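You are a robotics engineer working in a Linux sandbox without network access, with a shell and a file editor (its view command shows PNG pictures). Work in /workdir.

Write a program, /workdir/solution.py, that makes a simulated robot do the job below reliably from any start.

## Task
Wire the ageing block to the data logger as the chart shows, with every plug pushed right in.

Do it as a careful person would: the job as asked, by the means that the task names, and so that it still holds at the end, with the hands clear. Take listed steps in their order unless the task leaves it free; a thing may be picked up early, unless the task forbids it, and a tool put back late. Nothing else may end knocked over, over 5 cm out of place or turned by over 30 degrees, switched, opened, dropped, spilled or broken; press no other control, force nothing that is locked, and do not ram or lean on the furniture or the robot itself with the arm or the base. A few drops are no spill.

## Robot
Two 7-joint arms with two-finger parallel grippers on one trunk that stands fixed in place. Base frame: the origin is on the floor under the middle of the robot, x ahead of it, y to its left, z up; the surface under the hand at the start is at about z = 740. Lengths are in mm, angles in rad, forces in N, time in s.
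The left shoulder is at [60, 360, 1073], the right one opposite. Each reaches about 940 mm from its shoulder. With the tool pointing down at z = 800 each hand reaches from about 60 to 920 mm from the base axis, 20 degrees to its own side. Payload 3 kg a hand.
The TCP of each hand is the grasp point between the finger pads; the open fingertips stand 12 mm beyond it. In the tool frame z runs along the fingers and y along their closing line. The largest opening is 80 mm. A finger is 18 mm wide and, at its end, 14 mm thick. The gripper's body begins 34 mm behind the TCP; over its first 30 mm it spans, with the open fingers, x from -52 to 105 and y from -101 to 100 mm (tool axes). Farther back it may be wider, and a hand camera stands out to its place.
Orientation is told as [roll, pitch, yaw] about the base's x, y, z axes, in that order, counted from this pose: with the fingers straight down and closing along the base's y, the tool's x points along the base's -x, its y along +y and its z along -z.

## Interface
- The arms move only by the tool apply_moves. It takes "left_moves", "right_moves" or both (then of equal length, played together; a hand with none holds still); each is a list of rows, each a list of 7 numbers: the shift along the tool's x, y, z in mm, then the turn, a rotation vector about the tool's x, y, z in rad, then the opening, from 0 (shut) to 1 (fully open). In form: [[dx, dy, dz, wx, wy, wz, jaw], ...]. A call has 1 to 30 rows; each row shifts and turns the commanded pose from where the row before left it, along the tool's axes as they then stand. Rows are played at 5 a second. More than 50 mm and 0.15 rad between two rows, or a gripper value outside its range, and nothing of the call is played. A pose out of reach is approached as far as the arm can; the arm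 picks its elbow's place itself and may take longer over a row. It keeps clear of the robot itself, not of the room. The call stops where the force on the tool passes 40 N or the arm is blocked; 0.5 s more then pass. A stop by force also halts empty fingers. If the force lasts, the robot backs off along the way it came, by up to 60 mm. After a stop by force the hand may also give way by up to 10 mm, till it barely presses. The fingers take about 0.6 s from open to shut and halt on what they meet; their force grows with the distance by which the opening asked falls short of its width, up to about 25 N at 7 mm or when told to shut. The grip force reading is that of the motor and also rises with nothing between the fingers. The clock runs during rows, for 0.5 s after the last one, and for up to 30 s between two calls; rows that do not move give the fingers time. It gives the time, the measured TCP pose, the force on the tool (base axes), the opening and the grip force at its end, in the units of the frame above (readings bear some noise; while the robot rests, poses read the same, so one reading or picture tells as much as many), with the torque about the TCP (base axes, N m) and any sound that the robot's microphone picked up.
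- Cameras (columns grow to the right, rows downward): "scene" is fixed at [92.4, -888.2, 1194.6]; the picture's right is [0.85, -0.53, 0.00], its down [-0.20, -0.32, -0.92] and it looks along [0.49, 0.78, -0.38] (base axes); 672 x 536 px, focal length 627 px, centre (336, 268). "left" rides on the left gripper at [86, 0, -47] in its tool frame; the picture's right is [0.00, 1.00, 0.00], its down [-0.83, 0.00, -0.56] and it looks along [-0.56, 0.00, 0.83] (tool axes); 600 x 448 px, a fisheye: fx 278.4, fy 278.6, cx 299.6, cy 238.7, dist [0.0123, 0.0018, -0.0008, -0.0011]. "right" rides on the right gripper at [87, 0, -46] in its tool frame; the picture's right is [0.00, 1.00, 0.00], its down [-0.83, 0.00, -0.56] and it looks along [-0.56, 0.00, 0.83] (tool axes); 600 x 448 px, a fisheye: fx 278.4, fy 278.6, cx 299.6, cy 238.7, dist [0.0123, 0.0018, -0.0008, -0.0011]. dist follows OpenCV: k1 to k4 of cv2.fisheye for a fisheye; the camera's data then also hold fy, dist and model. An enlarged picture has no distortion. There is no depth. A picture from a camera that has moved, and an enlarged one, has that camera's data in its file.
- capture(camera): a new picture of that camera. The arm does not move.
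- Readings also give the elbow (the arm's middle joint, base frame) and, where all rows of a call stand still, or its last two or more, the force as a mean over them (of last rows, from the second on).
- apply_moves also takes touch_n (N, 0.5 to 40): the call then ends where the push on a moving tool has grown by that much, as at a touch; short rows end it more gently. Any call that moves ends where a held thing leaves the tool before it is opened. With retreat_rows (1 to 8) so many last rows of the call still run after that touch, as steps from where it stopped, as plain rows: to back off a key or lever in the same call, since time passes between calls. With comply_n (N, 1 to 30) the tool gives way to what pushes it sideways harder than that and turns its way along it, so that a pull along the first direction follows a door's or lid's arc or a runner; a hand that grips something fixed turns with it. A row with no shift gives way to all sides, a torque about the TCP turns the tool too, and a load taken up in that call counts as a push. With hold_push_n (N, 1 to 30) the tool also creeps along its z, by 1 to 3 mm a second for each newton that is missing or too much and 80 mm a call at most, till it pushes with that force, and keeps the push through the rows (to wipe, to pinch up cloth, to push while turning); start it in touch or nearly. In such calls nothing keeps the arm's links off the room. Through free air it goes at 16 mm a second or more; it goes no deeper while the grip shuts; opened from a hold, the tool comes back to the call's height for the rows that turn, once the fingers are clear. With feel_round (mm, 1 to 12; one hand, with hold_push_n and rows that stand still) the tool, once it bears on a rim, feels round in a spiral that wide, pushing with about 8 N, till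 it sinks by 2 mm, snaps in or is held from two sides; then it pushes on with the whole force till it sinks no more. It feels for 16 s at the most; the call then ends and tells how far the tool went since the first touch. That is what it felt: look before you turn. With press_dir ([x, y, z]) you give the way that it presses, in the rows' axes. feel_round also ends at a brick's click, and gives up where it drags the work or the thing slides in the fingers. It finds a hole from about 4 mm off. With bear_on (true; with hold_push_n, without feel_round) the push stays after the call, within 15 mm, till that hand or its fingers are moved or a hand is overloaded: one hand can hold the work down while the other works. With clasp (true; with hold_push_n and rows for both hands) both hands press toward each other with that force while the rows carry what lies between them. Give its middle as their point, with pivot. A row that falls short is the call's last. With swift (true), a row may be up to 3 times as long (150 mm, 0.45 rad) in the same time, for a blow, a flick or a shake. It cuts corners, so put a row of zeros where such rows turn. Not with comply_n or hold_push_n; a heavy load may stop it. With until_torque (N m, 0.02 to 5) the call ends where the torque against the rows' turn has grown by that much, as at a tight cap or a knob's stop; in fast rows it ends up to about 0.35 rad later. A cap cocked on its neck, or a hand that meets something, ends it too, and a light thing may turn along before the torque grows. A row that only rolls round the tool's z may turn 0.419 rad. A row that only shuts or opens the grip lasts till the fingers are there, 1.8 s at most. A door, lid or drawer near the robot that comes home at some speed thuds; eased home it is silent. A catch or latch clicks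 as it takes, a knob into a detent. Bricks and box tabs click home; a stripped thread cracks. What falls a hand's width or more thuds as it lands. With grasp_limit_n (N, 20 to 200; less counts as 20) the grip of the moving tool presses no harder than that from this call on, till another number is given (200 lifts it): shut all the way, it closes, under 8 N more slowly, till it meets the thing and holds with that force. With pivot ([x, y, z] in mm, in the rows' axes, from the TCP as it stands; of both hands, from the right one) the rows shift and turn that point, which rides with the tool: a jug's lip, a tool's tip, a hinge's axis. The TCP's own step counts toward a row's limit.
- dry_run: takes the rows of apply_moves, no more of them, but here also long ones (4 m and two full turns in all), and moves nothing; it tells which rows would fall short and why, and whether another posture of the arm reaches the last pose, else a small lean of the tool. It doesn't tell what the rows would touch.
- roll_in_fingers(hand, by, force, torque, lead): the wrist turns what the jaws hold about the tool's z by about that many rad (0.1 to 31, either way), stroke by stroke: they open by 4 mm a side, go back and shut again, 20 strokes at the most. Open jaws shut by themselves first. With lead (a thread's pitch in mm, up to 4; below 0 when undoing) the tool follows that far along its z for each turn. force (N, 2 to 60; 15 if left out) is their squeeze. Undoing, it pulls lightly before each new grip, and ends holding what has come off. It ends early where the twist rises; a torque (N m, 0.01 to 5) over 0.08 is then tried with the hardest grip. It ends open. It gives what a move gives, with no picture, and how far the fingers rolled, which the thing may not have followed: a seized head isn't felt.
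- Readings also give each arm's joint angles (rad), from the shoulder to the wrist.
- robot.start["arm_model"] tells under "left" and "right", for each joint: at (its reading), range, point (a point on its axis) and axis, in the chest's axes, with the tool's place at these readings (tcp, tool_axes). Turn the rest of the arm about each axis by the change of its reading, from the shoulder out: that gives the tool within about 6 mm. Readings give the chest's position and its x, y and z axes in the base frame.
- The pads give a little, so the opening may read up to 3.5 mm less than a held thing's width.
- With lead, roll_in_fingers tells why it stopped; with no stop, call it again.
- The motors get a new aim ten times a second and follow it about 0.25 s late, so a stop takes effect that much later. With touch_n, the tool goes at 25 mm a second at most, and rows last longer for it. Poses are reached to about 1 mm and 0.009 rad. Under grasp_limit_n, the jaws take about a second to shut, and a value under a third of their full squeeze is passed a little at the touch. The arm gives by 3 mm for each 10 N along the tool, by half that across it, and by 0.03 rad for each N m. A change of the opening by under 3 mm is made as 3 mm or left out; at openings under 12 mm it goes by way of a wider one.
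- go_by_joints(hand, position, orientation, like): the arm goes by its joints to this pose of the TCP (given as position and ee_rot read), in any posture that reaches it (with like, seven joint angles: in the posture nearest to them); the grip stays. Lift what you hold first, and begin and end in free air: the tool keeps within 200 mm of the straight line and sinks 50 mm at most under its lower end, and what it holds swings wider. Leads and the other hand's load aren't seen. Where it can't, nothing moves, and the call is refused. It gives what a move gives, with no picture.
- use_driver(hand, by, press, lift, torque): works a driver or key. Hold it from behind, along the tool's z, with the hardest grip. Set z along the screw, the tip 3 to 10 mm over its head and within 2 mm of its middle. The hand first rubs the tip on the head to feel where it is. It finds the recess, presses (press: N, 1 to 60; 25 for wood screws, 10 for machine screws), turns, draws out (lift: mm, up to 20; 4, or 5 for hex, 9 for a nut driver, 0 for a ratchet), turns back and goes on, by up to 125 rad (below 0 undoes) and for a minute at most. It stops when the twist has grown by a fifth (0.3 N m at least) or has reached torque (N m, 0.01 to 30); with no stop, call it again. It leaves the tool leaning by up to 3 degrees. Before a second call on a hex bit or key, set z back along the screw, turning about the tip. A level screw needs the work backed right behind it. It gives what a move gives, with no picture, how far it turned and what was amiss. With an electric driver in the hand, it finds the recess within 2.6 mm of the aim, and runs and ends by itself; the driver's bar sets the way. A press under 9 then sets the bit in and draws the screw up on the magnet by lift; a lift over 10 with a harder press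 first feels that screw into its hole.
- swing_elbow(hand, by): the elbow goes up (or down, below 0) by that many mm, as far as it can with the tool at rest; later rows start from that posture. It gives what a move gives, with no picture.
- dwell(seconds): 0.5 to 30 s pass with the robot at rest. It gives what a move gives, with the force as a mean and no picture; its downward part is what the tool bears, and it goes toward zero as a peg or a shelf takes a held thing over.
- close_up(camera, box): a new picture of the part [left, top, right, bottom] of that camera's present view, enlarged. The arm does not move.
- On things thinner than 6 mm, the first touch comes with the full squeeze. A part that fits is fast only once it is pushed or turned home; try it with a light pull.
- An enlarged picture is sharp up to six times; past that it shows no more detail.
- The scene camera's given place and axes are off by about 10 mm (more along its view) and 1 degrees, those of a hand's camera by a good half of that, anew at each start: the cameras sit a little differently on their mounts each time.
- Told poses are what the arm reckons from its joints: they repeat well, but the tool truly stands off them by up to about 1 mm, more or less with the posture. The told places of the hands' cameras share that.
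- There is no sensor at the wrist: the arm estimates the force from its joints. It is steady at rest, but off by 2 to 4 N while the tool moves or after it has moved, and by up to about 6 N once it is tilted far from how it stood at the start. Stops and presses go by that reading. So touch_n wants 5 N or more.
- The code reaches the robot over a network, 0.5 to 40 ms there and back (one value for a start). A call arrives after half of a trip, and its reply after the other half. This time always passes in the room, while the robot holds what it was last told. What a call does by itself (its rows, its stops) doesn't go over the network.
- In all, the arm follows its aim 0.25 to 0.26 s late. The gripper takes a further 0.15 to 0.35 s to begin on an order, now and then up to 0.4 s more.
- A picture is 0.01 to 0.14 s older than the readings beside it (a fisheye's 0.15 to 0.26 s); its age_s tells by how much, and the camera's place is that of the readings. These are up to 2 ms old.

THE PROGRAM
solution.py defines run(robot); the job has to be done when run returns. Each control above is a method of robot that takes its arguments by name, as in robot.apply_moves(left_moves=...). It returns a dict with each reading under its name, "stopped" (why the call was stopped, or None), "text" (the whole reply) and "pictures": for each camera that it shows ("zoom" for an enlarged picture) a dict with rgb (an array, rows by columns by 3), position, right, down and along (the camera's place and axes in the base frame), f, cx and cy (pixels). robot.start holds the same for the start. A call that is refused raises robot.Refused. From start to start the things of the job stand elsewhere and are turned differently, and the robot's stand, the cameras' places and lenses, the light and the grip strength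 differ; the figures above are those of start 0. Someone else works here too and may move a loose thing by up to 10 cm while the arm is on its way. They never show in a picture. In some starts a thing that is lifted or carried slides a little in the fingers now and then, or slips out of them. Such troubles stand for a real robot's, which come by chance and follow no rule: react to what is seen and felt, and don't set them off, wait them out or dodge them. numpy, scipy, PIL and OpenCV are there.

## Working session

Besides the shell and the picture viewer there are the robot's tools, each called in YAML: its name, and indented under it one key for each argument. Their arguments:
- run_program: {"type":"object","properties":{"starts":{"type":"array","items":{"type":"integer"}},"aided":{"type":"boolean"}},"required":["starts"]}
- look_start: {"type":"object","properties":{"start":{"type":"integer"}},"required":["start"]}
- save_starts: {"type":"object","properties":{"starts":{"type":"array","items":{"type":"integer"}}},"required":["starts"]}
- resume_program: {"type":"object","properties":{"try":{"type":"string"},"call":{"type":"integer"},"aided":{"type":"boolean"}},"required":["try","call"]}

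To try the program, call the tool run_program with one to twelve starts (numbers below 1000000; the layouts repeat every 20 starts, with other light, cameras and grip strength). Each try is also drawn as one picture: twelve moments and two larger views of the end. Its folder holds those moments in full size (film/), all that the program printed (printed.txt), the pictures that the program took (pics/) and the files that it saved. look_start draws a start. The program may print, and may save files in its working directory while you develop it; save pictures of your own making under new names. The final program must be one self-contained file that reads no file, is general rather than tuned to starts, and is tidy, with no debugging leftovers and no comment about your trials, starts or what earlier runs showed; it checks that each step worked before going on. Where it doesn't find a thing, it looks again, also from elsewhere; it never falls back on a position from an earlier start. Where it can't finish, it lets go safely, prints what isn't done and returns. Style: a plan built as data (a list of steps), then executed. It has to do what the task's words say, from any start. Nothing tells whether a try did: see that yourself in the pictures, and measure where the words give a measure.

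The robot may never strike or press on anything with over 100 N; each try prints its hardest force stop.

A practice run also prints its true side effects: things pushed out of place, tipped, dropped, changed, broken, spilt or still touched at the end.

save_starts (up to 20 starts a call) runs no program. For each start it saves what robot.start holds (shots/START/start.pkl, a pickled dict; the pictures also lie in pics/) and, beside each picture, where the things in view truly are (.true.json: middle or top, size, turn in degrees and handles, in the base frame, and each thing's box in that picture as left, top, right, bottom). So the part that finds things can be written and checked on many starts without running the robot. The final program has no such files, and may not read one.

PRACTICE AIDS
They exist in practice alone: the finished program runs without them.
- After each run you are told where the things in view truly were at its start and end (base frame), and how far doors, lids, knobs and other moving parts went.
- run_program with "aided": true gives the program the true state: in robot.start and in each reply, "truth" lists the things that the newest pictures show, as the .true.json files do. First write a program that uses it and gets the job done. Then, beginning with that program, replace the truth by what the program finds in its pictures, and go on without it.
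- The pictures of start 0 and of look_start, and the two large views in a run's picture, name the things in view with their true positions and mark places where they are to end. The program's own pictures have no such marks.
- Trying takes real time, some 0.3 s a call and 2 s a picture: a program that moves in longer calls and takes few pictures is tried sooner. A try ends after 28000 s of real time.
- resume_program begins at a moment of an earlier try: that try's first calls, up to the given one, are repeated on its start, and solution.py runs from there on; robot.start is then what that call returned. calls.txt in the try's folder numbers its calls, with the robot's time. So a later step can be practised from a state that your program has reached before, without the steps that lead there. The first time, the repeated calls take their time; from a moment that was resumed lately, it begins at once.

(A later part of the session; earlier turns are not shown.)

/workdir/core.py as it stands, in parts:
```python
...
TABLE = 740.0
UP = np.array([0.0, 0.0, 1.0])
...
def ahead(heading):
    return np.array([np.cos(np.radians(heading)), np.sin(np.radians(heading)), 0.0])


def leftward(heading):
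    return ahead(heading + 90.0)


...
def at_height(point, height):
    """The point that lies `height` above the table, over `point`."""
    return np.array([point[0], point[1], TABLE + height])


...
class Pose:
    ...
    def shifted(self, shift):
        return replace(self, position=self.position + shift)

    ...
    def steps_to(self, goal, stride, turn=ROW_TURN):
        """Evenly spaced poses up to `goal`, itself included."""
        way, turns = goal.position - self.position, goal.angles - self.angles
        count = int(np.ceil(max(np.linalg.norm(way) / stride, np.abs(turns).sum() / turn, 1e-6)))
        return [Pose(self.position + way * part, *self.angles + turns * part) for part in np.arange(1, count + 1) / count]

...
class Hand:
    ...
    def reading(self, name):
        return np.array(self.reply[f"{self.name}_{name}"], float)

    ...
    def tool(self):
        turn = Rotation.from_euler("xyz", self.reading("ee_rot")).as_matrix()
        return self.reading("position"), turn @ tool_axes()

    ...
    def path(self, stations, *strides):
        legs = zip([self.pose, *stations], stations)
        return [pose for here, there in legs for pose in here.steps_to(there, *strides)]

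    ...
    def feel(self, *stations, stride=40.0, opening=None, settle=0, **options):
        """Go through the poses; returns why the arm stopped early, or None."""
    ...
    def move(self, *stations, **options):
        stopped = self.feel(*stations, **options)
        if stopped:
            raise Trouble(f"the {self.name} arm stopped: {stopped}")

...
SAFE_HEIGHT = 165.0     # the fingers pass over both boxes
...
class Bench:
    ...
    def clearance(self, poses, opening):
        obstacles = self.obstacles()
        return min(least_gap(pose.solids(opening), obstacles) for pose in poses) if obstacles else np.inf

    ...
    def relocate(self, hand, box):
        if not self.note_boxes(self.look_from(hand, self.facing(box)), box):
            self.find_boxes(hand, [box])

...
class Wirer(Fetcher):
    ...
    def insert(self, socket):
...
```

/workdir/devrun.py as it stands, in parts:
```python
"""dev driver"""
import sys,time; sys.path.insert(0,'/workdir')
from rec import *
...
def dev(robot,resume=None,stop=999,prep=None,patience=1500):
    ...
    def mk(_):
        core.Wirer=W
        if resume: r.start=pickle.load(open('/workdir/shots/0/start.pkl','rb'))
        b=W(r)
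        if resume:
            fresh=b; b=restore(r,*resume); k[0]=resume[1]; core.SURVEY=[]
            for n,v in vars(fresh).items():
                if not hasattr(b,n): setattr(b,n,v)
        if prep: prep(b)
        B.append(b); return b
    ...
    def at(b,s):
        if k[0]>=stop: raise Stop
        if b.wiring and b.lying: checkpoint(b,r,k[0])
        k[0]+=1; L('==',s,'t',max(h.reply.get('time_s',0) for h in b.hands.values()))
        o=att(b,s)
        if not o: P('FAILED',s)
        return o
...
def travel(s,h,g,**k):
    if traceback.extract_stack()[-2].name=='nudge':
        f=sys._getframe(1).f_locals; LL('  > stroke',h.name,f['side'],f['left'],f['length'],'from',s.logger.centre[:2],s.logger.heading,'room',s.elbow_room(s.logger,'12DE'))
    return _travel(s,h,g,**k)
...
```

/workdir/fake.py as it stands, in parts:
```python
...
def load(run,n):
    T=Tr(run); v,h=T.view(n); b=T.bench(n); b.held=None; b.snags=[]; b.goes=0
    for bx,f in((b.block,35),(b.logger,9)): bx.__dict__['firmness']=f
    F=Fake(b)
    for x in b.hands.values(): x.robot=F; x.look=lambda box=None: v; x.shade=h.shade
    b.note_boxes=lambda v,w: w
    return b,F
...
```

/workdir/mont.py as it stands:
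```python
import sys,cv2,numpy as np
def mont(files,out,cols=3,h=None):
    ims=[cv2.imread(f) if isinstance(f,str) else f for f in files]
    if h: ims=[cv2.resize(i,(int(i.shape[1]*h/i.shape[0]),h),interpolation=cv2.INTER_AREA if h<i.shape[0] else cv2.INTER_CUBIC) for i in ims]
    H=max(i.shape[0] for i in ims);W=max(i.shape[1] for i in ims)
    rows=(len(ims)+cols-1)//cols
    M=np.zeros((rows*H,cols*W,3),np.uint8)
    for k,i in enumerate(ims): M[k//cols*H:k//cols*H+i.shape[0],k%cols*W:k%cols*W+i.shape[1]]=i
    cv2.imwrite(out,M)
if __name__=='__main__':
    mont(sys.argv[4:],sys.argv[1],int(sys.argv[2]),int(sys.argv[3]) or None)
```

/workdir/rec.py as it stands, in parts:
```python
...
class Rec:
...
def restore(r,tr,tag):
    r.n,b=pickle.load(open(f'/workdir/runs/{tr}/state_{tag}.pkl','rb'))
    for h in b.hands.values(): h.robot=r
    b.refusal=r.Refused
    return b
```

resume_program:
  try: "038_start78"
  call: 137

```text
start 78: the program ran to its end; ended at 387 s after 96 calls; force stops 6, the hardest at 40 N; side effects: none; picture: runs/042_start78/film.png
truly, at the start (base frame, mm): red lead middle [331.0, -262.0, 742.0]; red plug middle [469.0, -289.0, 746.0], turned -111.0 degrees; red plug middle [451.0, -335.0, 746.0], turned -111.0 degrees; yellow lead middle [534.0, 306.0, 742.0]; yellow plug middle [655.0, 324.0, 746.0], turned -67.0 degrees; yellow plug middle [674.0, 278.0, 746.0], turned -67.0 degrees; green lead middle [426.0, -2.0, 742.0]; green plug middle [459.0, -139.0, 746.0], turned -177.0 degrees; green plug middle [409.0, -142.0, 746.0], turned -177.0 degrees; blue lead middle [394.0, 249.0, 742.0]; blue plug middle [532.0, 279.0, 746.0], turned -88.0 degrees; blue plug middle [534.0, 229.0, 746.0], turned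 -88.0 degrees; black lead middle [544.0, -373.0, 742.0]; black plug middle [665.0, -300.0, 746.0], turned -69.0 degrees; black plug middle [683.0, -347.0, 746.0], turned -69.0 degrees; ageing block middle [553.0, 91.0, 800.0], turned -87.0 degrees
truly, at the end (base frame, mm): red lead middle [331.0, -262.0, 742.0]; red plug middle [469.0, -289.0, 746.0], turned -111.0 degrees; red plug middle [451.0, -335.0, 746.0], turned -111.0 degrees; yellow lead middle [534.0, 306.0, 742.0]; yellow plug middle [655.0, 324.0, 746.0], turned -67.0 degrees; yellow plug middle [674.0, 278.0, 746.0], turned -67.0 degrees; green lead middle [447.0, -64.0, 765.0]; green plug middle [582.0, -185.0, 785.0], turned -91.0 degrees; green plug middle [478.0, 87.0, 785.0], turned -86.0 degrees; blue lead middle [380.0, 165.0, 751.0]; blue plug middle [529.0, 278.0, 746.0], turned -75.0 degrees; blue plug middle [482.0, 48.0, 785.0], turned -88.0 degrees; black lead middle [544.0, -373.0, 742.0]; black plug middle [665.0, -300.0, 746.0], turned -69.0 degrees; black plug middle [683.0, -347.0, 746.0], turned -69.0 degrees; data logger middle [655.0, -145.0, 790.0], turned -90.0 degrees
-60 12 None [-11.9  -3.5  -0.5] [ 5.1 -1. ] 2.2
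60 12 None [-12.9   5.2   2.5] [4.9 1.8] -2.5
-60 12 None [-16.6  -4.2   2.7] [ 4.3 -1.5] 2.4
60 12 None STOP [2.  1.2] -1.1
-60 12 None STOP [ 1.6 -0.7] 1.0
60 12 None STOP [1.4 1. ] -0.9
-45 12 None STOP [-0.   0.1] 0.1
45 12 None [-12.1   6.8  -2.2] [4.9 1.5] -2.1
-45 12 None STOP [ 4.6 -0.6] 2.1
45 12 None STOP [0.2 0.1] 0.2
-45 12 None [-13.6  -2.4   0.8] [ 6.1 -1.2] 2.8
45 12 None [-14.3   5.3  -1.2] [4.3 1.7] -1.9
```

```bash
cd /workdir; cat > solution.py <<'E'
import sys; sys.path.insert(0,'/workdir')
from devrun import *
def run(robot):
    r=Rec(robot); r.start=pickle.load(open('/workdir/shots/0/start.pkl','rb')); b=restore(r,'038_start78',7); h=b.hands['right']
    for left,lean,height,back,slow in [(45,12,94,78,1),(-80,12,94,78,1),(45,12,94,78,1),(-80,30,45,82,0),(20,30,45,82,0),(-80,30,45,82,0),(20,30,45,82,0),(-80,30,75,82,0),(20,30,75,82,0),(-80,30,75,82,0),(20,30,75,82,0)]:
        b.relocate(h,b.logger); l=b.logger; way=ahead(l.heading); length=10
        s=Pose(at_height(l.centre+left*leftward(l.heading)-back*way,height),l.heading,lean)
        e=s.shifted((length+9)*way+0.2*length*UP)
        if b.clearance([s],0)<1: print('skip',left,b.clearance([s],0)); continue
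        b.travel(h,s.shifted(-10*way).at(SAFE_HEIGHT),opening=0); h.move(s.shifted(-10*way),s,stride=10,touch_n=12); out=[]
        if slow:
            for p in s.shifted(6*way).steps_to(e,2.5):
                st=h.feel(p,stride=4); out.append((np.round(h.reading('force')).tolist(),round((h.tool[0]-s.position)@way,1),round(h.tool[0][2]-TABLE,1)))
                if st: break
        else: st=h.feel(e,stride=4)
        F=h.reading('force')
        eased=replace(h.pose,position=h.tool[0]-12*way); h.move(eased,eased.at(SAFE_HEIGHT),stride=20); b.relocate(h,b.logger)
        print(left,lean,height,'STOP' if st else F,(b.logger.centre-l.centre)[:2],round(b.logger.heading-l.heading,1),str(out).replace('np.float64','').replace('.0','') if out else '')
E
```

```text
(no output)
```

resume_program:
  try: "038_start78"
  call: 137

```text
start 78: the program ran to its end; ended at 402 s after 102 calls; force stops 2, the hardest at 40 N; side effects: none; picture: runs/043_start78/film.png
truly, at the start (base frame, mm): red lead middle [331.0, -262.0, 742.0]; red plug middle [469.0, -289.0, 746.0], turned -111.0 degrees; red plug middle [451.0, -335.0, 746.0], turned -111.0 degrees; yellow lead middle [534.0, 306.0, 742.0]; yellow plug middle [655.0, 324.0, 746.0], turned -67.0 degrees; yellow plug middle [674.0, 278.0, 746.0], turned -67.0 degrees; green lead middle [426.0, -2.0, 742.0]; green plug middle [459.0, -139.0, 746.0], turned -177.0 degrees; green plug middle [409.0, -142.0, 746.0], turned -177.0 degrees; blue lead middle [394.0, 249.0, 742.0]; blue plug middle [532.0, 279.0, 746.0], turned -88.0 degrees; blue plug middle [534.0, 229.0, 746.0], turned -88.0 degrees; black lead middle [544.0, -373.0, 742.0]; black plug middle [665.0, -300.0, 746.0], turned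 -69.0 degrees; black plug middle [683.0, -347.0, 746.0], turned -69.0 degrees; ageing block middle [553.0, 91.0, 800.0], turned -87.0 degrees
truly, at the end (base frame, mm): red lead middle [331.0, -262.0, 742.0]; red plug middle [469.0, -289.0, 746.0], turned -111.0 degrees; red plug middle [451.0, -335.0, 746.0], turned -111.0 degrees; yellow lead middle [534.0, 306.0, 742.0]; yellow plug middle [655.0, 324.0, 746.0], turned -67.0 degrees; yellow plug middle [674.0, 278.0, 746.0], turned -67.0 degrees; green lead middle [456.0, -70.0, 766.0]; green plug middle [594.0, -195.0, 785.0], turned -88.0 degrees; green plug middle [478.0, 87.0, 785.0], turned -86.0 degrees; blue lead middle [380.0, 165.0, 751.0]; blue plug middle [529.0, 278.0, 746.0], turned -75.0 degrees; blue plug middle [482.0, 48.0, 785.0], turned -88.0 degrees; black lead middle [544.0, -373.0, 742.0]; black plug middle [665.0, -300.0, 746.0], turned -69.0 degrees; black plug middle [683.0, -347.0, 746.0], turned -69.0 degrees; data logger middle [666.0, -152.0, 790.0], turned -88.0 degrees
45 12 94 [-10.8   6.7  -5.6] [ 9.5 -0.9] -2.7 [([-3, -0, -1], (8), (94.1)), ([-10, -1, -1], (8), (93.8)), ([-11, 3, -2], (10.5), (94.1)), ([-14, 5, -2], (11.7), (94.3)), ([-9, 6, -7], (17.8), (94.6)), ([-11, 7, -6], (19), (95.3))]
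-80 12 94 STOP [ 4.7 -1.8] 2.8 [([-6, 1, -0], (7.1), (94.3)), ([-12, 2, 0], (8), (93.9)), ([-14, 2, 1], (11), (95)), ([-16, 2, 3], (12.9), (95.6)), ([-3, -1, 1], (15), (96.3))]
45 12 94 [-13.6   5.   -1. ] [ 8.2 -0.6] -2.2 [([-4, 1, -0], (7.5), (94)), ([-9, 2, 1], (7.6), (94)), ([-13, 4, -0], (9.8), (93.8)), ([-12, 10, -1], (13), (94.6)), ([-9, 6, -2], (17.2), (95)), ([-14, 5, -1], (17.6), (95.5))]
-80 30 45 [-15.5  -1.7   1.2] [ 2.9 -0.5] 1.6 
20 30 45 STOP [1.2 0.1] -0.3 
-80 30 45 [-15.   -0.7   1.1] [ 3.4 -0.6] 1.5 
20 30 45 [-15.9   1.   -1.6] [4.4 0.3] -0.9 
-80 30 75 [-7.6 -1.2 -2.7] [ 4.3 -1.2] 2.2 
20 30 75 [-15.9   1.4   1.2] [4.5 0.1] -0.3 
-80 30 75 [-10.4  -3.2   0.7] [ 4.2 -1.2] 2.1 
20 30 75 [-15.7   3.5  -0.3] [4.3 0.7] -0.7
```

```bash
cd /workdir && ls && wc -l src/*.py && cat lint.py && cat dv.py && cat devrun.py && cat solution.py | head -50
```

```text
__pycache__
aid1.py
ba0.py
cam.py
core.py
data
det.pkl
det2.pkl
devlib.py
devrun.py
dv.py
e1.py
ed.py
fake.py
lay.py
lays.py
lg
lgn
lint.py
mont.py
obs.pkl
ov.py
ov2.py
p1.py
p2.py
p3.py
p4.py
p5.py
pics
prof.py
rec.py
replay.py
rp.py
runs
shots
sm
sm2
solution.py
src
src_old2
src_old3
src_old4
src_old5
src_old6
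start0
t1.py
t10.py
t11.py
t12.py
t13.py
t14.py
t15.py
t16.py
t17.py
t18.py
t19.py
t2.py
t20.py
t21.py
t22.py
t23.py
t24.py
t25.py
t26.py
t27.py
t28.py
t29.py
t3.py
t30.py
t31.py
t32.py
t33.py
t34.py
t35.py
t36.py
t37.py
t38.py
t39.py
t4.py
t40.py
t41.py
t42.py
t43.py
t44.py
t45.py
t46.py
t47.py
t48.py
t5.py
t6.py
t7.py
t8.py
t9.py
v
x0.npy
x1.py
zooms.pkl
  211 src/a_base.py
  178 src/b_boxes.py
   83 src/c_chart.py
  229 src/d_leads.py
  208 src/e_hand.py
  220 src/f_bench.py
  394 src/g_fetch.py
  318 src/h_wiring.py
   69 src/i_plan.py
 1910 total
import ast,builtins,sys,re,symtable
src=open(sys.argv[1] if len(sys.argv)>1 else 'core.py').read(); t=ast.parse(src)
top=symtable.symtable(src,'c','exec'); G={s.get_name() for s in top.get_symbols() if s.is_assigned() or s.is_imported() or s.is_namespace()}
def walk(tb):
    for s in tb.get_symbols():
        if s.is_global() and s.is_referenced() and s.get_name() not in G and not hasattr(builtins,s.get_name()): print('undefined',s.get_name(),tb.get_name())
    for c in tb.get_children(): walk(c)
walk(top)
names=G|{n.name for n in ast.walk(t) if isinstance(n,ast.FunctionDef)}
for n in sorted(names):
    if len(re.findall(r'\b'+n+r'\b',src))<2 and n not in('run',) and not n.startswith('__'): print('unused',n)
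attrs={n.attr for n in ast.walk(t) if isinstance(n,ast.Attribute) and isinstance(n.value,ast.Name) and n.value.id in('self','bench','hand')}
known=names|{n.attr for n in ast.walk(t) if isinstance(n,ast.Attribute) and isinstance(n.ctx,ast.Store)}|{n.target.id for n in ast.walk(t) if isinstance(n,ast.AnnAssign)}
print('unknown attrs',attrs-known); print('long',[i+1 for i,l in enumerate(src.split('\n')) if len(l)>125])
import sys,glob,pickle,json,importlib.util,numpy as np,cv2,time
def build():
    s=''.join(open(f).read() for f in sorted(glob.glob('/workdir/src/*.py')))
    open('/workdir/core.py','w').write(s)
build()
sys.path.insert(0,'/workdir')
from core import *
import core
from mont import mont
def vload(f,h='right',mount=np.zeros(7)):
    p=pickle.load(open(f,'rb')); r=p['read']
    return View(p,(np.array(r[h+'_position']),Rotation.from_euler('xyz',r[h+'_ee_rot']).as_matrix()@np.diag([-1.,1,-1])),mount)
np.set_printoptions(precision=2,suppress=True,linewidth=200)
"""dev driver"""
import sys,time; sys.path.insert(0,'/workdir')
from rec import *
import core
from core import *
np.set_printoptions(precision=1,suppress=True)
def LL(*a): L(*[round(float(x),2) if isinstance(x,(float,np.floating)) else x for x in a])
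core.L=LL
def P(*a): L('!!',*a)
core.print=P
def show(x):
    return x.name if isinstance(x,Hand) else (x.hand.name,x.about,x.lean) if isinstance(x,Grip) else (x.centre,round(float(x.heading)),'SIDE'*x.on_side) if isinstance(x,Plug) else (x.position,round(float(x.yaw)),x.lean) if isinstance(x,Pose) else x if isinstance(x,(str,float)) else ''
def trace(name):
    f=getattr(Wirer,name)
    def g(s,*a,**k):
        LL('  >',name,*map(show,a))
        o=f(s,*a,**k)
        if name=='pick' and s.hands['left'].robot.truth and PEEK: a[0].hand.look()
        return o
    setattr(Wirer,name,g)
PEEK=True
for n in('pick','pull','put_down','nudge','level','hand_over','reel_in','offer','retake','recover','rake'): trace(n)
_look=Hand.look
def look(h,box=None):
    v=_look(h,box)
    if h.opening==0 and h.width>15:
        for t in h.robot.truth:
            if 'plug' in t['name'] and np.linalg.norm(np.array(t['centre'])-v.tool[0])<30:
                A=body_axes(h.pose.yaw); LL('  > held',(np.array(t['centre'])-v.tool[0])@A-[11,0,-9.7],t['tilt']-90)
    return v
Hand.look=look
def dev(robot,resume=None,stop=999,prep=None,patience=1500):
    core.PATIENCE=patience
    r=Rec(robot); t0=time.time(); L('T0',time.strftime('%H:%M:%S')); k=[0]; B=[]
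    W=core.Wirer; att=core.attempt
    def mk(_):
        core.Wirer=W
        if resume: r.start=pickle.load(open('/workdir/shots/0/start.pkl','rb'))
        b=W(r)
        if resume:
            fresh=b; b=restore(r,*resume); k[0]=resume[1]; core.SURVEY=[]
            for n,v in vars(fresh).items():
                if not hasattr(b,n): setattr(b,n,v)
        if prep: prep(b)
        B.append(b); return b
    class Stop(Exception): pass
    def at(b,s):
        if k[0]>=stop: raise Stop
        if b.wiring and b.lying: checkpoint(b,r,k[0])
        k[0]+=1; L('==',s,'t',max(h.reply.get('time_s',0) for h in b.hands.values()))
        o=att(b,s)
        if not o: P('FAILED',s)
        return o
    core.Wirer=mk; core.attempt=at
    try: core.run(r)
    except Stop: pass
    b=B[0]
    P('plugged',''.join(sorted(b.plugged)),'strayed',b.logger_start and round(b.strayed(b.logger)),'real',round(time.time()-t0),'cpu',round(time.process_time()),time.strftime('%H:%M:%S'))
    print(len(b.plugged))
_gaps=Wirer.gaps
def gaps(s,*a):
    o=_gaps(s,*a); LL('  > gaps',{k:round(float(v),1) for k,v in sorted(o.items())}); return o
Wirer.gaps=gaps

_stroke=Box.stroke
_travel=Wirer.travel
def travel(s,h,g,**k):
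    if traceback.extract_stack()[-2].name=='nudge':
        f=sys._getframe(1).f_locals; LL('  > stroke',h.name,f['side'],f['left'],f['length'],'from',s.logger.centre[:2],s.logger.heading,'room',s.elbow_room(s.logger,'12DE'))
    return _travel(s,h,g,**k)
Wirer.travel=travel
def begin(robot):
    r=Rec(robot); L('T0',time.strftime('%H:%M:%S')); b=Wirer(r)
    for s in SURVEY[:3]: assert attempt(b,s)
    return r,b
def startno(): return int(os.getcwd().split('start')[-1])
import sys; sys.path.insert(0,'/workdir')
from devrun import *
def run(robot):
    r=Rec(robot); r.start=pickle.load(open('/workdir/shots/0/start.pkl','rb')); b=restore(r,'038_start78',7); h=b.hands['right']
    for left,lean,height,back,slow in [(45,12,94,78,1),(-80,12,94,78,1),(45,12,94,78,1),(-80,30,45,82,0),(20,30,45,82,0),(-80,30,45,82,0),(20,30,45,82,0),(-80,30,75,82,0),(20,30,75,82,0),(-80,30,75,82,0),(20,30,75,82,0)]:
        b.relocate(h,b.logger); l=b.logger; way=ahead(l.heading); length=10
        s=Pose(at_height(l.centre+left*leftward(l.heading)-back*way,height),l.heading,lean)
        e=s.shifted((length+9)*way+0.2*length*UP)
        if b.clearance([s],0)<1: print('skip',left,b.clearance([s],0)); continue
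        b.travel(h,s.shifted(-10*way).at(SAFE_HEIGHT),opening=0); h.move(s.shifted(-10*way),s,stride=10,touch_n=12); out=[]
        if slow:
            for p in s.shifted(6*way).steps_to(e,2.5):
                st=h.feel(p,stride=4); out.append((np.round(h.reading('force')).tolist(),round((h.tool[0]-s.position)@way,1),round(h.tool[0][2]-TABLE,1)))
                if st: break
        else: st=h.feel(e,stride=4)
        F=h.reading('force')
        eased=replace(h.pose,position=h.tool[0]-12*way); h.move(eased,eased.at(SAFE_HEIGHT),stride=20); b.relocate(h,b.logger)
        print(left,lean,height,'STOP' if st else F,(b.logger.centre-l.centre)[:2],round(b.logger.heading-l.heading,1),str(out).replace('np.float64','').replace('.0','') if out else '')
```

```bash
cd /workdir && cat src/h_wiring.py
```

```text
# ---------------------------------------------------------------- plugging in

RELEASE_OPENING = 27.0
HOLD_FORCE = 28.0
SEATED_GAP = 2.5        # a plug that is seen farther from the face is not right in
STRAY_LIMIT = 47.0      # how far from its place the logger may be left
PUSH_LIMIT = 32.0       # and how far it may be pushed away from the robot
LEAST_ROOM = 1.5        # between the palm and the other box
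HAND_GAP = 15.0         # between the two arms

# A plug jams when it is over 2 degrees askew, and its cord tends to tip it nose up in the fingers.
# It is offered with each of these changes of lean, and squared up by the other hand at each None.
LEANS = [1.0, None, 1.0, -2.0, None, 1.0]


class Wirer(Fetcher):
    """The skills that get a plug into its socket."""

    def __init__(self, robot):
        super().__init__(robot)
        self.proud = {}         # socket: how far its plug stands out
        self.logger_start = None    # where it stood when a hand first went to it

    def unfinished(self):
        """(colour, socket) for each plug that is not known to be right in."""
        return [(colour, socket) for colour, sockets in self.wiring.items() for socket in sockets
                if socket not in self.plugged or socket in self.proud]

    def connect(self, colour, socket):
        if socket in self.proud:
            self.inspect()
        if (colour, socket) not in self.unfinished():
            return
        self.make_room(socket)
        if socket in self.proud:
            self.retake(socket)
        else:
            self.fetch(colour, socket, self.placers(socket))
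        self.insert(socket)
        self.goes, self.snags = 0, []
        if socket in self.proud:
            raise Trouble(f"the {colour} plug sticks short of home")

    def placers(self, socket):
        """The grips that reach a socket.  At the logger, the first leaves the other hand room to hold it."""
        if socket in self.block.sockets:
            first = self.hand_for(self.seat(socket).centre)
        else:
            first = self.hands["left" if self.logger.sockets.index(socket) < 3 else "right"]
        grips = [grip for grip in (Grip(first), Grip(self.other(first))) if grip.on(self.seat(socket, gap=-8))]
        if not grips:
            raise Trouble(f"neither hand reaches socket {socket}")
        return grips

    def retake(self, socket):
        """Take a new hold of a plug that stands proud, and push it on."""
        grip, colour = self.placers(socket)[0], self.plugged[socket]
        hand = grip.hand
        self.relocate(hand, self.box_of(socket))
        pose = grip.on(self.seat(socket, gap=self.proud[socket]))
        if pose is None:
            raise Trouble(f"the hand no longer gets to socket {socket}")
        self.travel(hand, pose.at(CARRY_HEIGHT), opening=RELEASE_OPENING)
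        hand.move(pose.shifted(25 * UP), stride=15)
        hand.move(pose, stride=5, touch_n=9)
        hand.set_opening(0)
        if not holds_plug(hand):
            raise Trouble(f"the fingers did not get hold of the plug at socket {socket}")
        del self.plugged[socket], self.proud[socket]
        self.held = grip, Plug(colour, self.forecourt, 0.0).lying()
        self.press(socket, entered=True)

    def elbow_room(self, logger, sockets):
        """For each socket, the gap between the other box and a hand that has pushed a plug home there."""
        boxes, grip = ((self.block, logger), (logger, self.block)), Grip(self.hands["left"])
        return np.array([least_gap(grip.pose(box.seat(socket)).solids(0)[:1], other.solids()[:1])
                         for socket in sockets for box, other in boxes if socket in box.sockets])

    def make_room(self, socket):
        """The hand is wider than a socket row's margin, so the other box must not stand too proud."""
        waiting = [socket] + [other for box in self.boxes for other in box.sockets if other not in self.plugged]
        weights = np.r_[6.0, np.full(len(waiting) - 1, 1.0)]

        def cost(logger):
            lack = np.maximum([[8.0], [13.0]] - self.elbow_room(logger, waiting), 0)
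            return [1.0, 0.5] @ lack @ weights + self.strayed(logger) ** 2 / 80

        for enough in np.linspace(6.0, LEAST_ROOM, 10):
            if self.elbow_room(self.logger, [socket])[0] > enough or not self.nudge(cost):
                break
        if self.elbow_room(self.logger, [socket])[0] < LEAST_ROOM:
            raise Trouble(f"there is no room for the hand at socket {socket}")

    def strayed(self, logger):
        """How far the logger is from its first place; a degree of turn counts as 2 mm."""
        start = self.logger_start or self.logger
        return np.linalg.norm([np.linalg.norm(logger.centre - start.centre), 2.0 * (logger.heading - start.heading)], 4)

    def restore_logger(self):
        for _ in range(6):
            if self.strayed(self.logger) < STRAY_LIMIT - 7 or not self.nudge(self.strayed):
                break
        if self.strayed(self.logger) > STRAY_LIMIT:
            raise Trouble("the logger is not back in its place")

    def strokes(self, cost):
        """(cost afterwards, hand, side, left, length) for the strokes that the logger could be given.

        None of them takes it so near the block that the fingers no longer get in between, or far toward the chart.
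        """
        def room(logger):
            return np.array([least_gap(logger.solids(), self.block.solids()), least_gap(logger.solids(), self.chart.solids()),
                             self.logger_start.centre[0] - logger.centre[0]])

        for side, left in [*product((0, 180), range(-80, 81, 20)), *product((90, -90), range(-45, 46, 15))]:
            hand = next((hand for hand in (self.hands["right"], self.hands["left"])
                         if self.can_stroke(hand, side, left, 24)), None)
            logger = self.logger
            least = np.minimum(room(logger) - 1, [26.0 if side == 90 else 4.0, 4.0, -PUSH_LIMIT])
            for length in range(4, 100, 4) if hand else ():
                logger = logger.pushed(side, left, 4)
                if (room(logger) < least).any():
                    break
                yield cost(logger) + 0.05 * length, hand, side, left, length

    def can_stroke(self, hand, *stroke):
        start, end = self.logger.stroke(hand, *stroke)
        return hand.fitted(start.at(SAFE_HEIGHT)) and hand.fitted(end) and self.clearance([start], 0) > 1

    def nudge(self, cost):
        """One stroke of the shut fingers against the logger, the one that lowers `cost` most; tells whether any does."""
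        self.relocate(self.hands["right"], self.logger)
        self.logger_start = self.logger_start or self.logger
        best = min(self.strokes(cost), key=lambda stroke: stroke[0], default=None)
        if best is None or best[0] > cost(self.logger) - 1:
            return False
        _, hand, side, left, length = best
        start, end = self.logger.stroke(hand, side, left, min(length, 32 if self.can_stroke(hand, side, left, 32) else 24))
        self.travel(hand, start.at(SAFE_HEIGHT), opening=0)
        hand.move(start, stride=10, touch_n=12)
        hand.feel(end, stride=4)
        hand.unlock()
        eased = replace(hand.pose, position=hand.tool[0] - 4 * ahead(self.logger.heading + side))
        hand.move(eased, eased.at(SAFE_HEIGHT), stride=20)
        self.relocate(hand, self.logger)
        return True

    def holds(self, hand, socket):
        """Routes to poses in which a hand's open fingers bear on the logger's lid beside the other hand, best first."""
        logger, placer = self.logger, self.other(hand)
        forward, left = ahead(logger.heading), leftward(logger.heading)
        line = (logger.socket(socket) - logger.middle) @ left
        taken = placer.solids(Grip(placer).pose(logger.seat(socket, gap=5)), PLUG_WIDTH)
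        obstacles = self.obstacles()
        choices = product(range(-80, 81, 20), (-48, -40, -30, -15, 0, 15, 30), (0, -25, 25), range(0, 360, 15))
        for side, lean, depth, yaw in sorted(choices, key=lambda hold: abs(hold[0] - line) + 1.5 * abs(hold[1]) + abs(hold[2]) / 5):
            tips = 47 * np.abs(leftward(yaw))
            pose = hand.fitted(Pose(at_height(logger.centre + depth * forward + side * left, BOX_HEIGHT + 14),
                                    logger.heading + yaw, lean))
            if pose is None or abs(depth) + tips[0] > 48 or abs(side) + tips[1] > 93:
                continue
            over = pose.shifted(35 * UP)
            route = [over.shifted(hand.side * 220 * left + 30 * UP), over, pose]
            if (hand.fitted(over) and least_gap(hand.solids(pose, FULL_OPENING), taken) > HAND_GAP
                    and least_gap(pose.solids(FULL_OPENING)[:4], obstacles) > 5
                    and all(least_gap(hand.solids(step, FULL_OPENING), taken) > HAND_GAP
                            and least_gap(step.solids(FULL_OPENING), obstacles) > 5 for step in hand.path(route[:2], 40, 30))):
                yield route

    def hold_logger(self, hand, socket):
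        """Press the logger down with one hand; returns that hand's way back, or None if it has no room."""
        for aside, over, pose in islice(self.holds(hand, socket), 12):
            if hand.manages([aside, over, pose]):
                hand.move(aside, over, pose.shifted(10 * UP), opening=FULL_OPENING)
                hand.feel(pose.shifted(-6 * UP), stride=3, touch_n=8)
                hand.bear_down(HOLD_FORCE)
                return [over, aside, hand.home]
        return None

    def insert(self, socket):
        for lean in LEANS:
            if not self.held:
                return
            if lean is None:
                self.level()
            else:
                self.offer(socket, lean)
        if self.held:
            raise Trouble(f"the {self.held[1].colour} plug did not go into socket {socket}")

    def sight(self, hand, box):
        """See exactly where a box is, past the plug in the hand."""
        start = hand.pose
        for left, rise in ((0, 22), (45, 30), (-45, 30), (0, 0), (0, 55)):
            hand.move(start.shifted(left * leftward(box.heading) + rise * UP), stride=25, settle=2)
            if self.note_boxes(hand.look(), box):
                return
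        raise Trouble(f"the {box.name} is not where it was")

    def offer(self, socket, lean):
        """Bring the held plug up to its socket and have one go at pushing it home."""
        grip, _ = self.held
        self.carry(self.seat(socket, gap=60))
        self.sight(grip.hand, self.box_of(socket))
        home, way = grip.on(self.seat(socket)), ahead(self.box_of(socket).heading)
        if home is None or self.elbow_room(self.logger, [socket])[0] < LEAST_ROOM - 1:
            raise Trouble(f"the hand no longer gets to socket {socket}")
        gate = replace(home, lean=home.lean + lean).shifted(-38 * way)
        grip.hand.move(gate.at(CARRY_HEIGHT), gate.shifted(15 * UP), gate, gate.shifted(16 * way), stride=10, settle=1)
        self.press(socket)

    def press(self, socket, entered=False):
        """Push the held plug home.  It is let go if it snaps in or sticks, and drawn back if it doesn't."""
        grip, plug = self.held
        hand, helper, way = grip.hand, self.other(grip.hand), ahead(self.box_of(socket).heading)
        way_back = None
        if socket in self.logger.sockets:
            self.logger_start = self.logger_start or self.logger
            way_back = self.hold_logger(helper, socket)
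        if not entered:
            hand.feel_for_hole(way)
            gap = (grip.pose(self.seat(socket)).position - hand.tool[0]) @ way
            entered = gap < 8 or gap < PIN_LENGTH and "sank" in (hand.reply["stopped"] or "")
        snapped = entered and self.push_home(hand, way)
        if snapped or self.sticks(hand, way):
            self.plugged[socket], self.held = plug.colour, None
            if not snapped:
                self.proud[socket] = 2 * SEATED_GAP
            self.let_go(hand, way)
        else:
            hand.move(hand.pose.shifted(-16 * way), stride=8)
        if way_back:
            helper.move(*way_back)
            helper.unwind()

    @staticmethod
    def push_home(hand, way):
        """Short pushes from where the pins have entered, till the plug snaps in or something else gives way."""
        start = hand.pose
        for depth in (10.5, 13, 16):
            if (hand.heard("snap") or (hand.tool[0] - start.position) @ way > 9
                    or hand.feel(start.shifted(depth * way), stride=20, settle=1)):
                break
        return hand.heard("snap")

    @staticmethod
    def sticks(hand, way):
        """Whether the socket holds the plug against a short pull."""
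        hand.move(hand.eased(way).shifted(-14 * way), stride=5, settle=2)
        return hand.reading("force") @ way > 10

    @staticmethod
    def let_go(hand, way):
        hand.move(hand.eased(way), settle=1)
        hand.set_opening(RELEASE_OPENING)
        hand.move(hand.pose.shifted(40 * UP - 8 * way), stride=12)

    def gaps(self, box, back, lean):
        """For the sockets of a box in which the right plug is seen: how far it stands out."""
        hand = self.hand_for(box.middle)
        pose = Pose(at_height(box.middle - back * ahead(box.heading), 160), box.heading, lean)
        view = self.look_from(hand, pose, opening=FULL_OPENING)
        if not self.note_boxes(view, box):
            self.relocate(hand, box)
            return {}
        gaps = {}
        for socket in set(box.sockets) & set(self.plugged):
            seat = self.seat(socket, self.plugged[socket])
            plug, contrast = fit_plug(view, likeness(view.rgb / hand.shade, seat.colour),
                                      self.seat(socket, seat.colour, 4), (6, 0.5, 0.2, 1, 1))
            if contrast > 0.12:
                gaps[socket] = (seat.centre - plug.centre) @ seat.axes[:, 0]
        return gaps

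    def inspect(self):
        """Look along both socket rows; a plug that is in doubt is looked at from elsewhere too."""
        for sockets in (self.block.sockets, self.logger.sockets):
            gaps = {socket: np.inf for socket in sockets if socket in self.plugged}
            for back, lean in ((70, 15), (40, 0), (100, 25)):
                if any(gap > SEATED_GAP for gap in gaps.values()):
                    for socket, gap in self.gaps(self.box_of(sockets[0]), back, lean).items():
                        gaps[socket] = min(gaps[socket], gap)
            for socket, gap in gaps.items():
                self.proud.pop(socket, None)
                if gap == np.inf:
                    print(f"the {self.plugged.pop(socket)} plug is no longer in socket {socket}")
                elif gap > SEATED_GAP:
                    print(f"the plug in socket {socket} stands out by {gap:.0f} mm")
                    self.proud[socket] = gap

    def recover(self):
        """Put back whatever a hand still holds, bring both hands clear and see where the logger is."""
        holder = self.held and self.held[0].hand
        if holder and holder.width < PLUG_HEIGHT - 3:
            self.held = holder = None
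        for hand in self.hands.values():
            hand.unlock()
            if hand is not holder:
                if hand.opening == 0 and hand.width > 1.0:
                    hand.set_opening(hand.width + 6)
                hand.feel(hand.pose.at(max(SAFE_HEIGHT, hand.pose.position[2] - TABLE)), stride=15)
                self.park(hand)
        if holder:
            holder.feel(replace(holder.pose.shifted(-20 * ahead(holder.pose.yaw)), roll=0.0), stride=10)
            self.put_down(self.held[1])
        if self.wiring:
            self.relocate(self.hands["right"], self.logger)

    def withdraw(self):
        """Bring the hands clear; a plug that could not be put back is set down where it is."""
        if self.held:
            hand, self.held = self.held[0].hand, None
            hand.feel(hand.pose.at(GRIP_HEIGHT), stride=10, touch_n=7)
            hand.set_opening(hand.width + 9)
        for hand in self.hands.values():
            self.park(hand)
```

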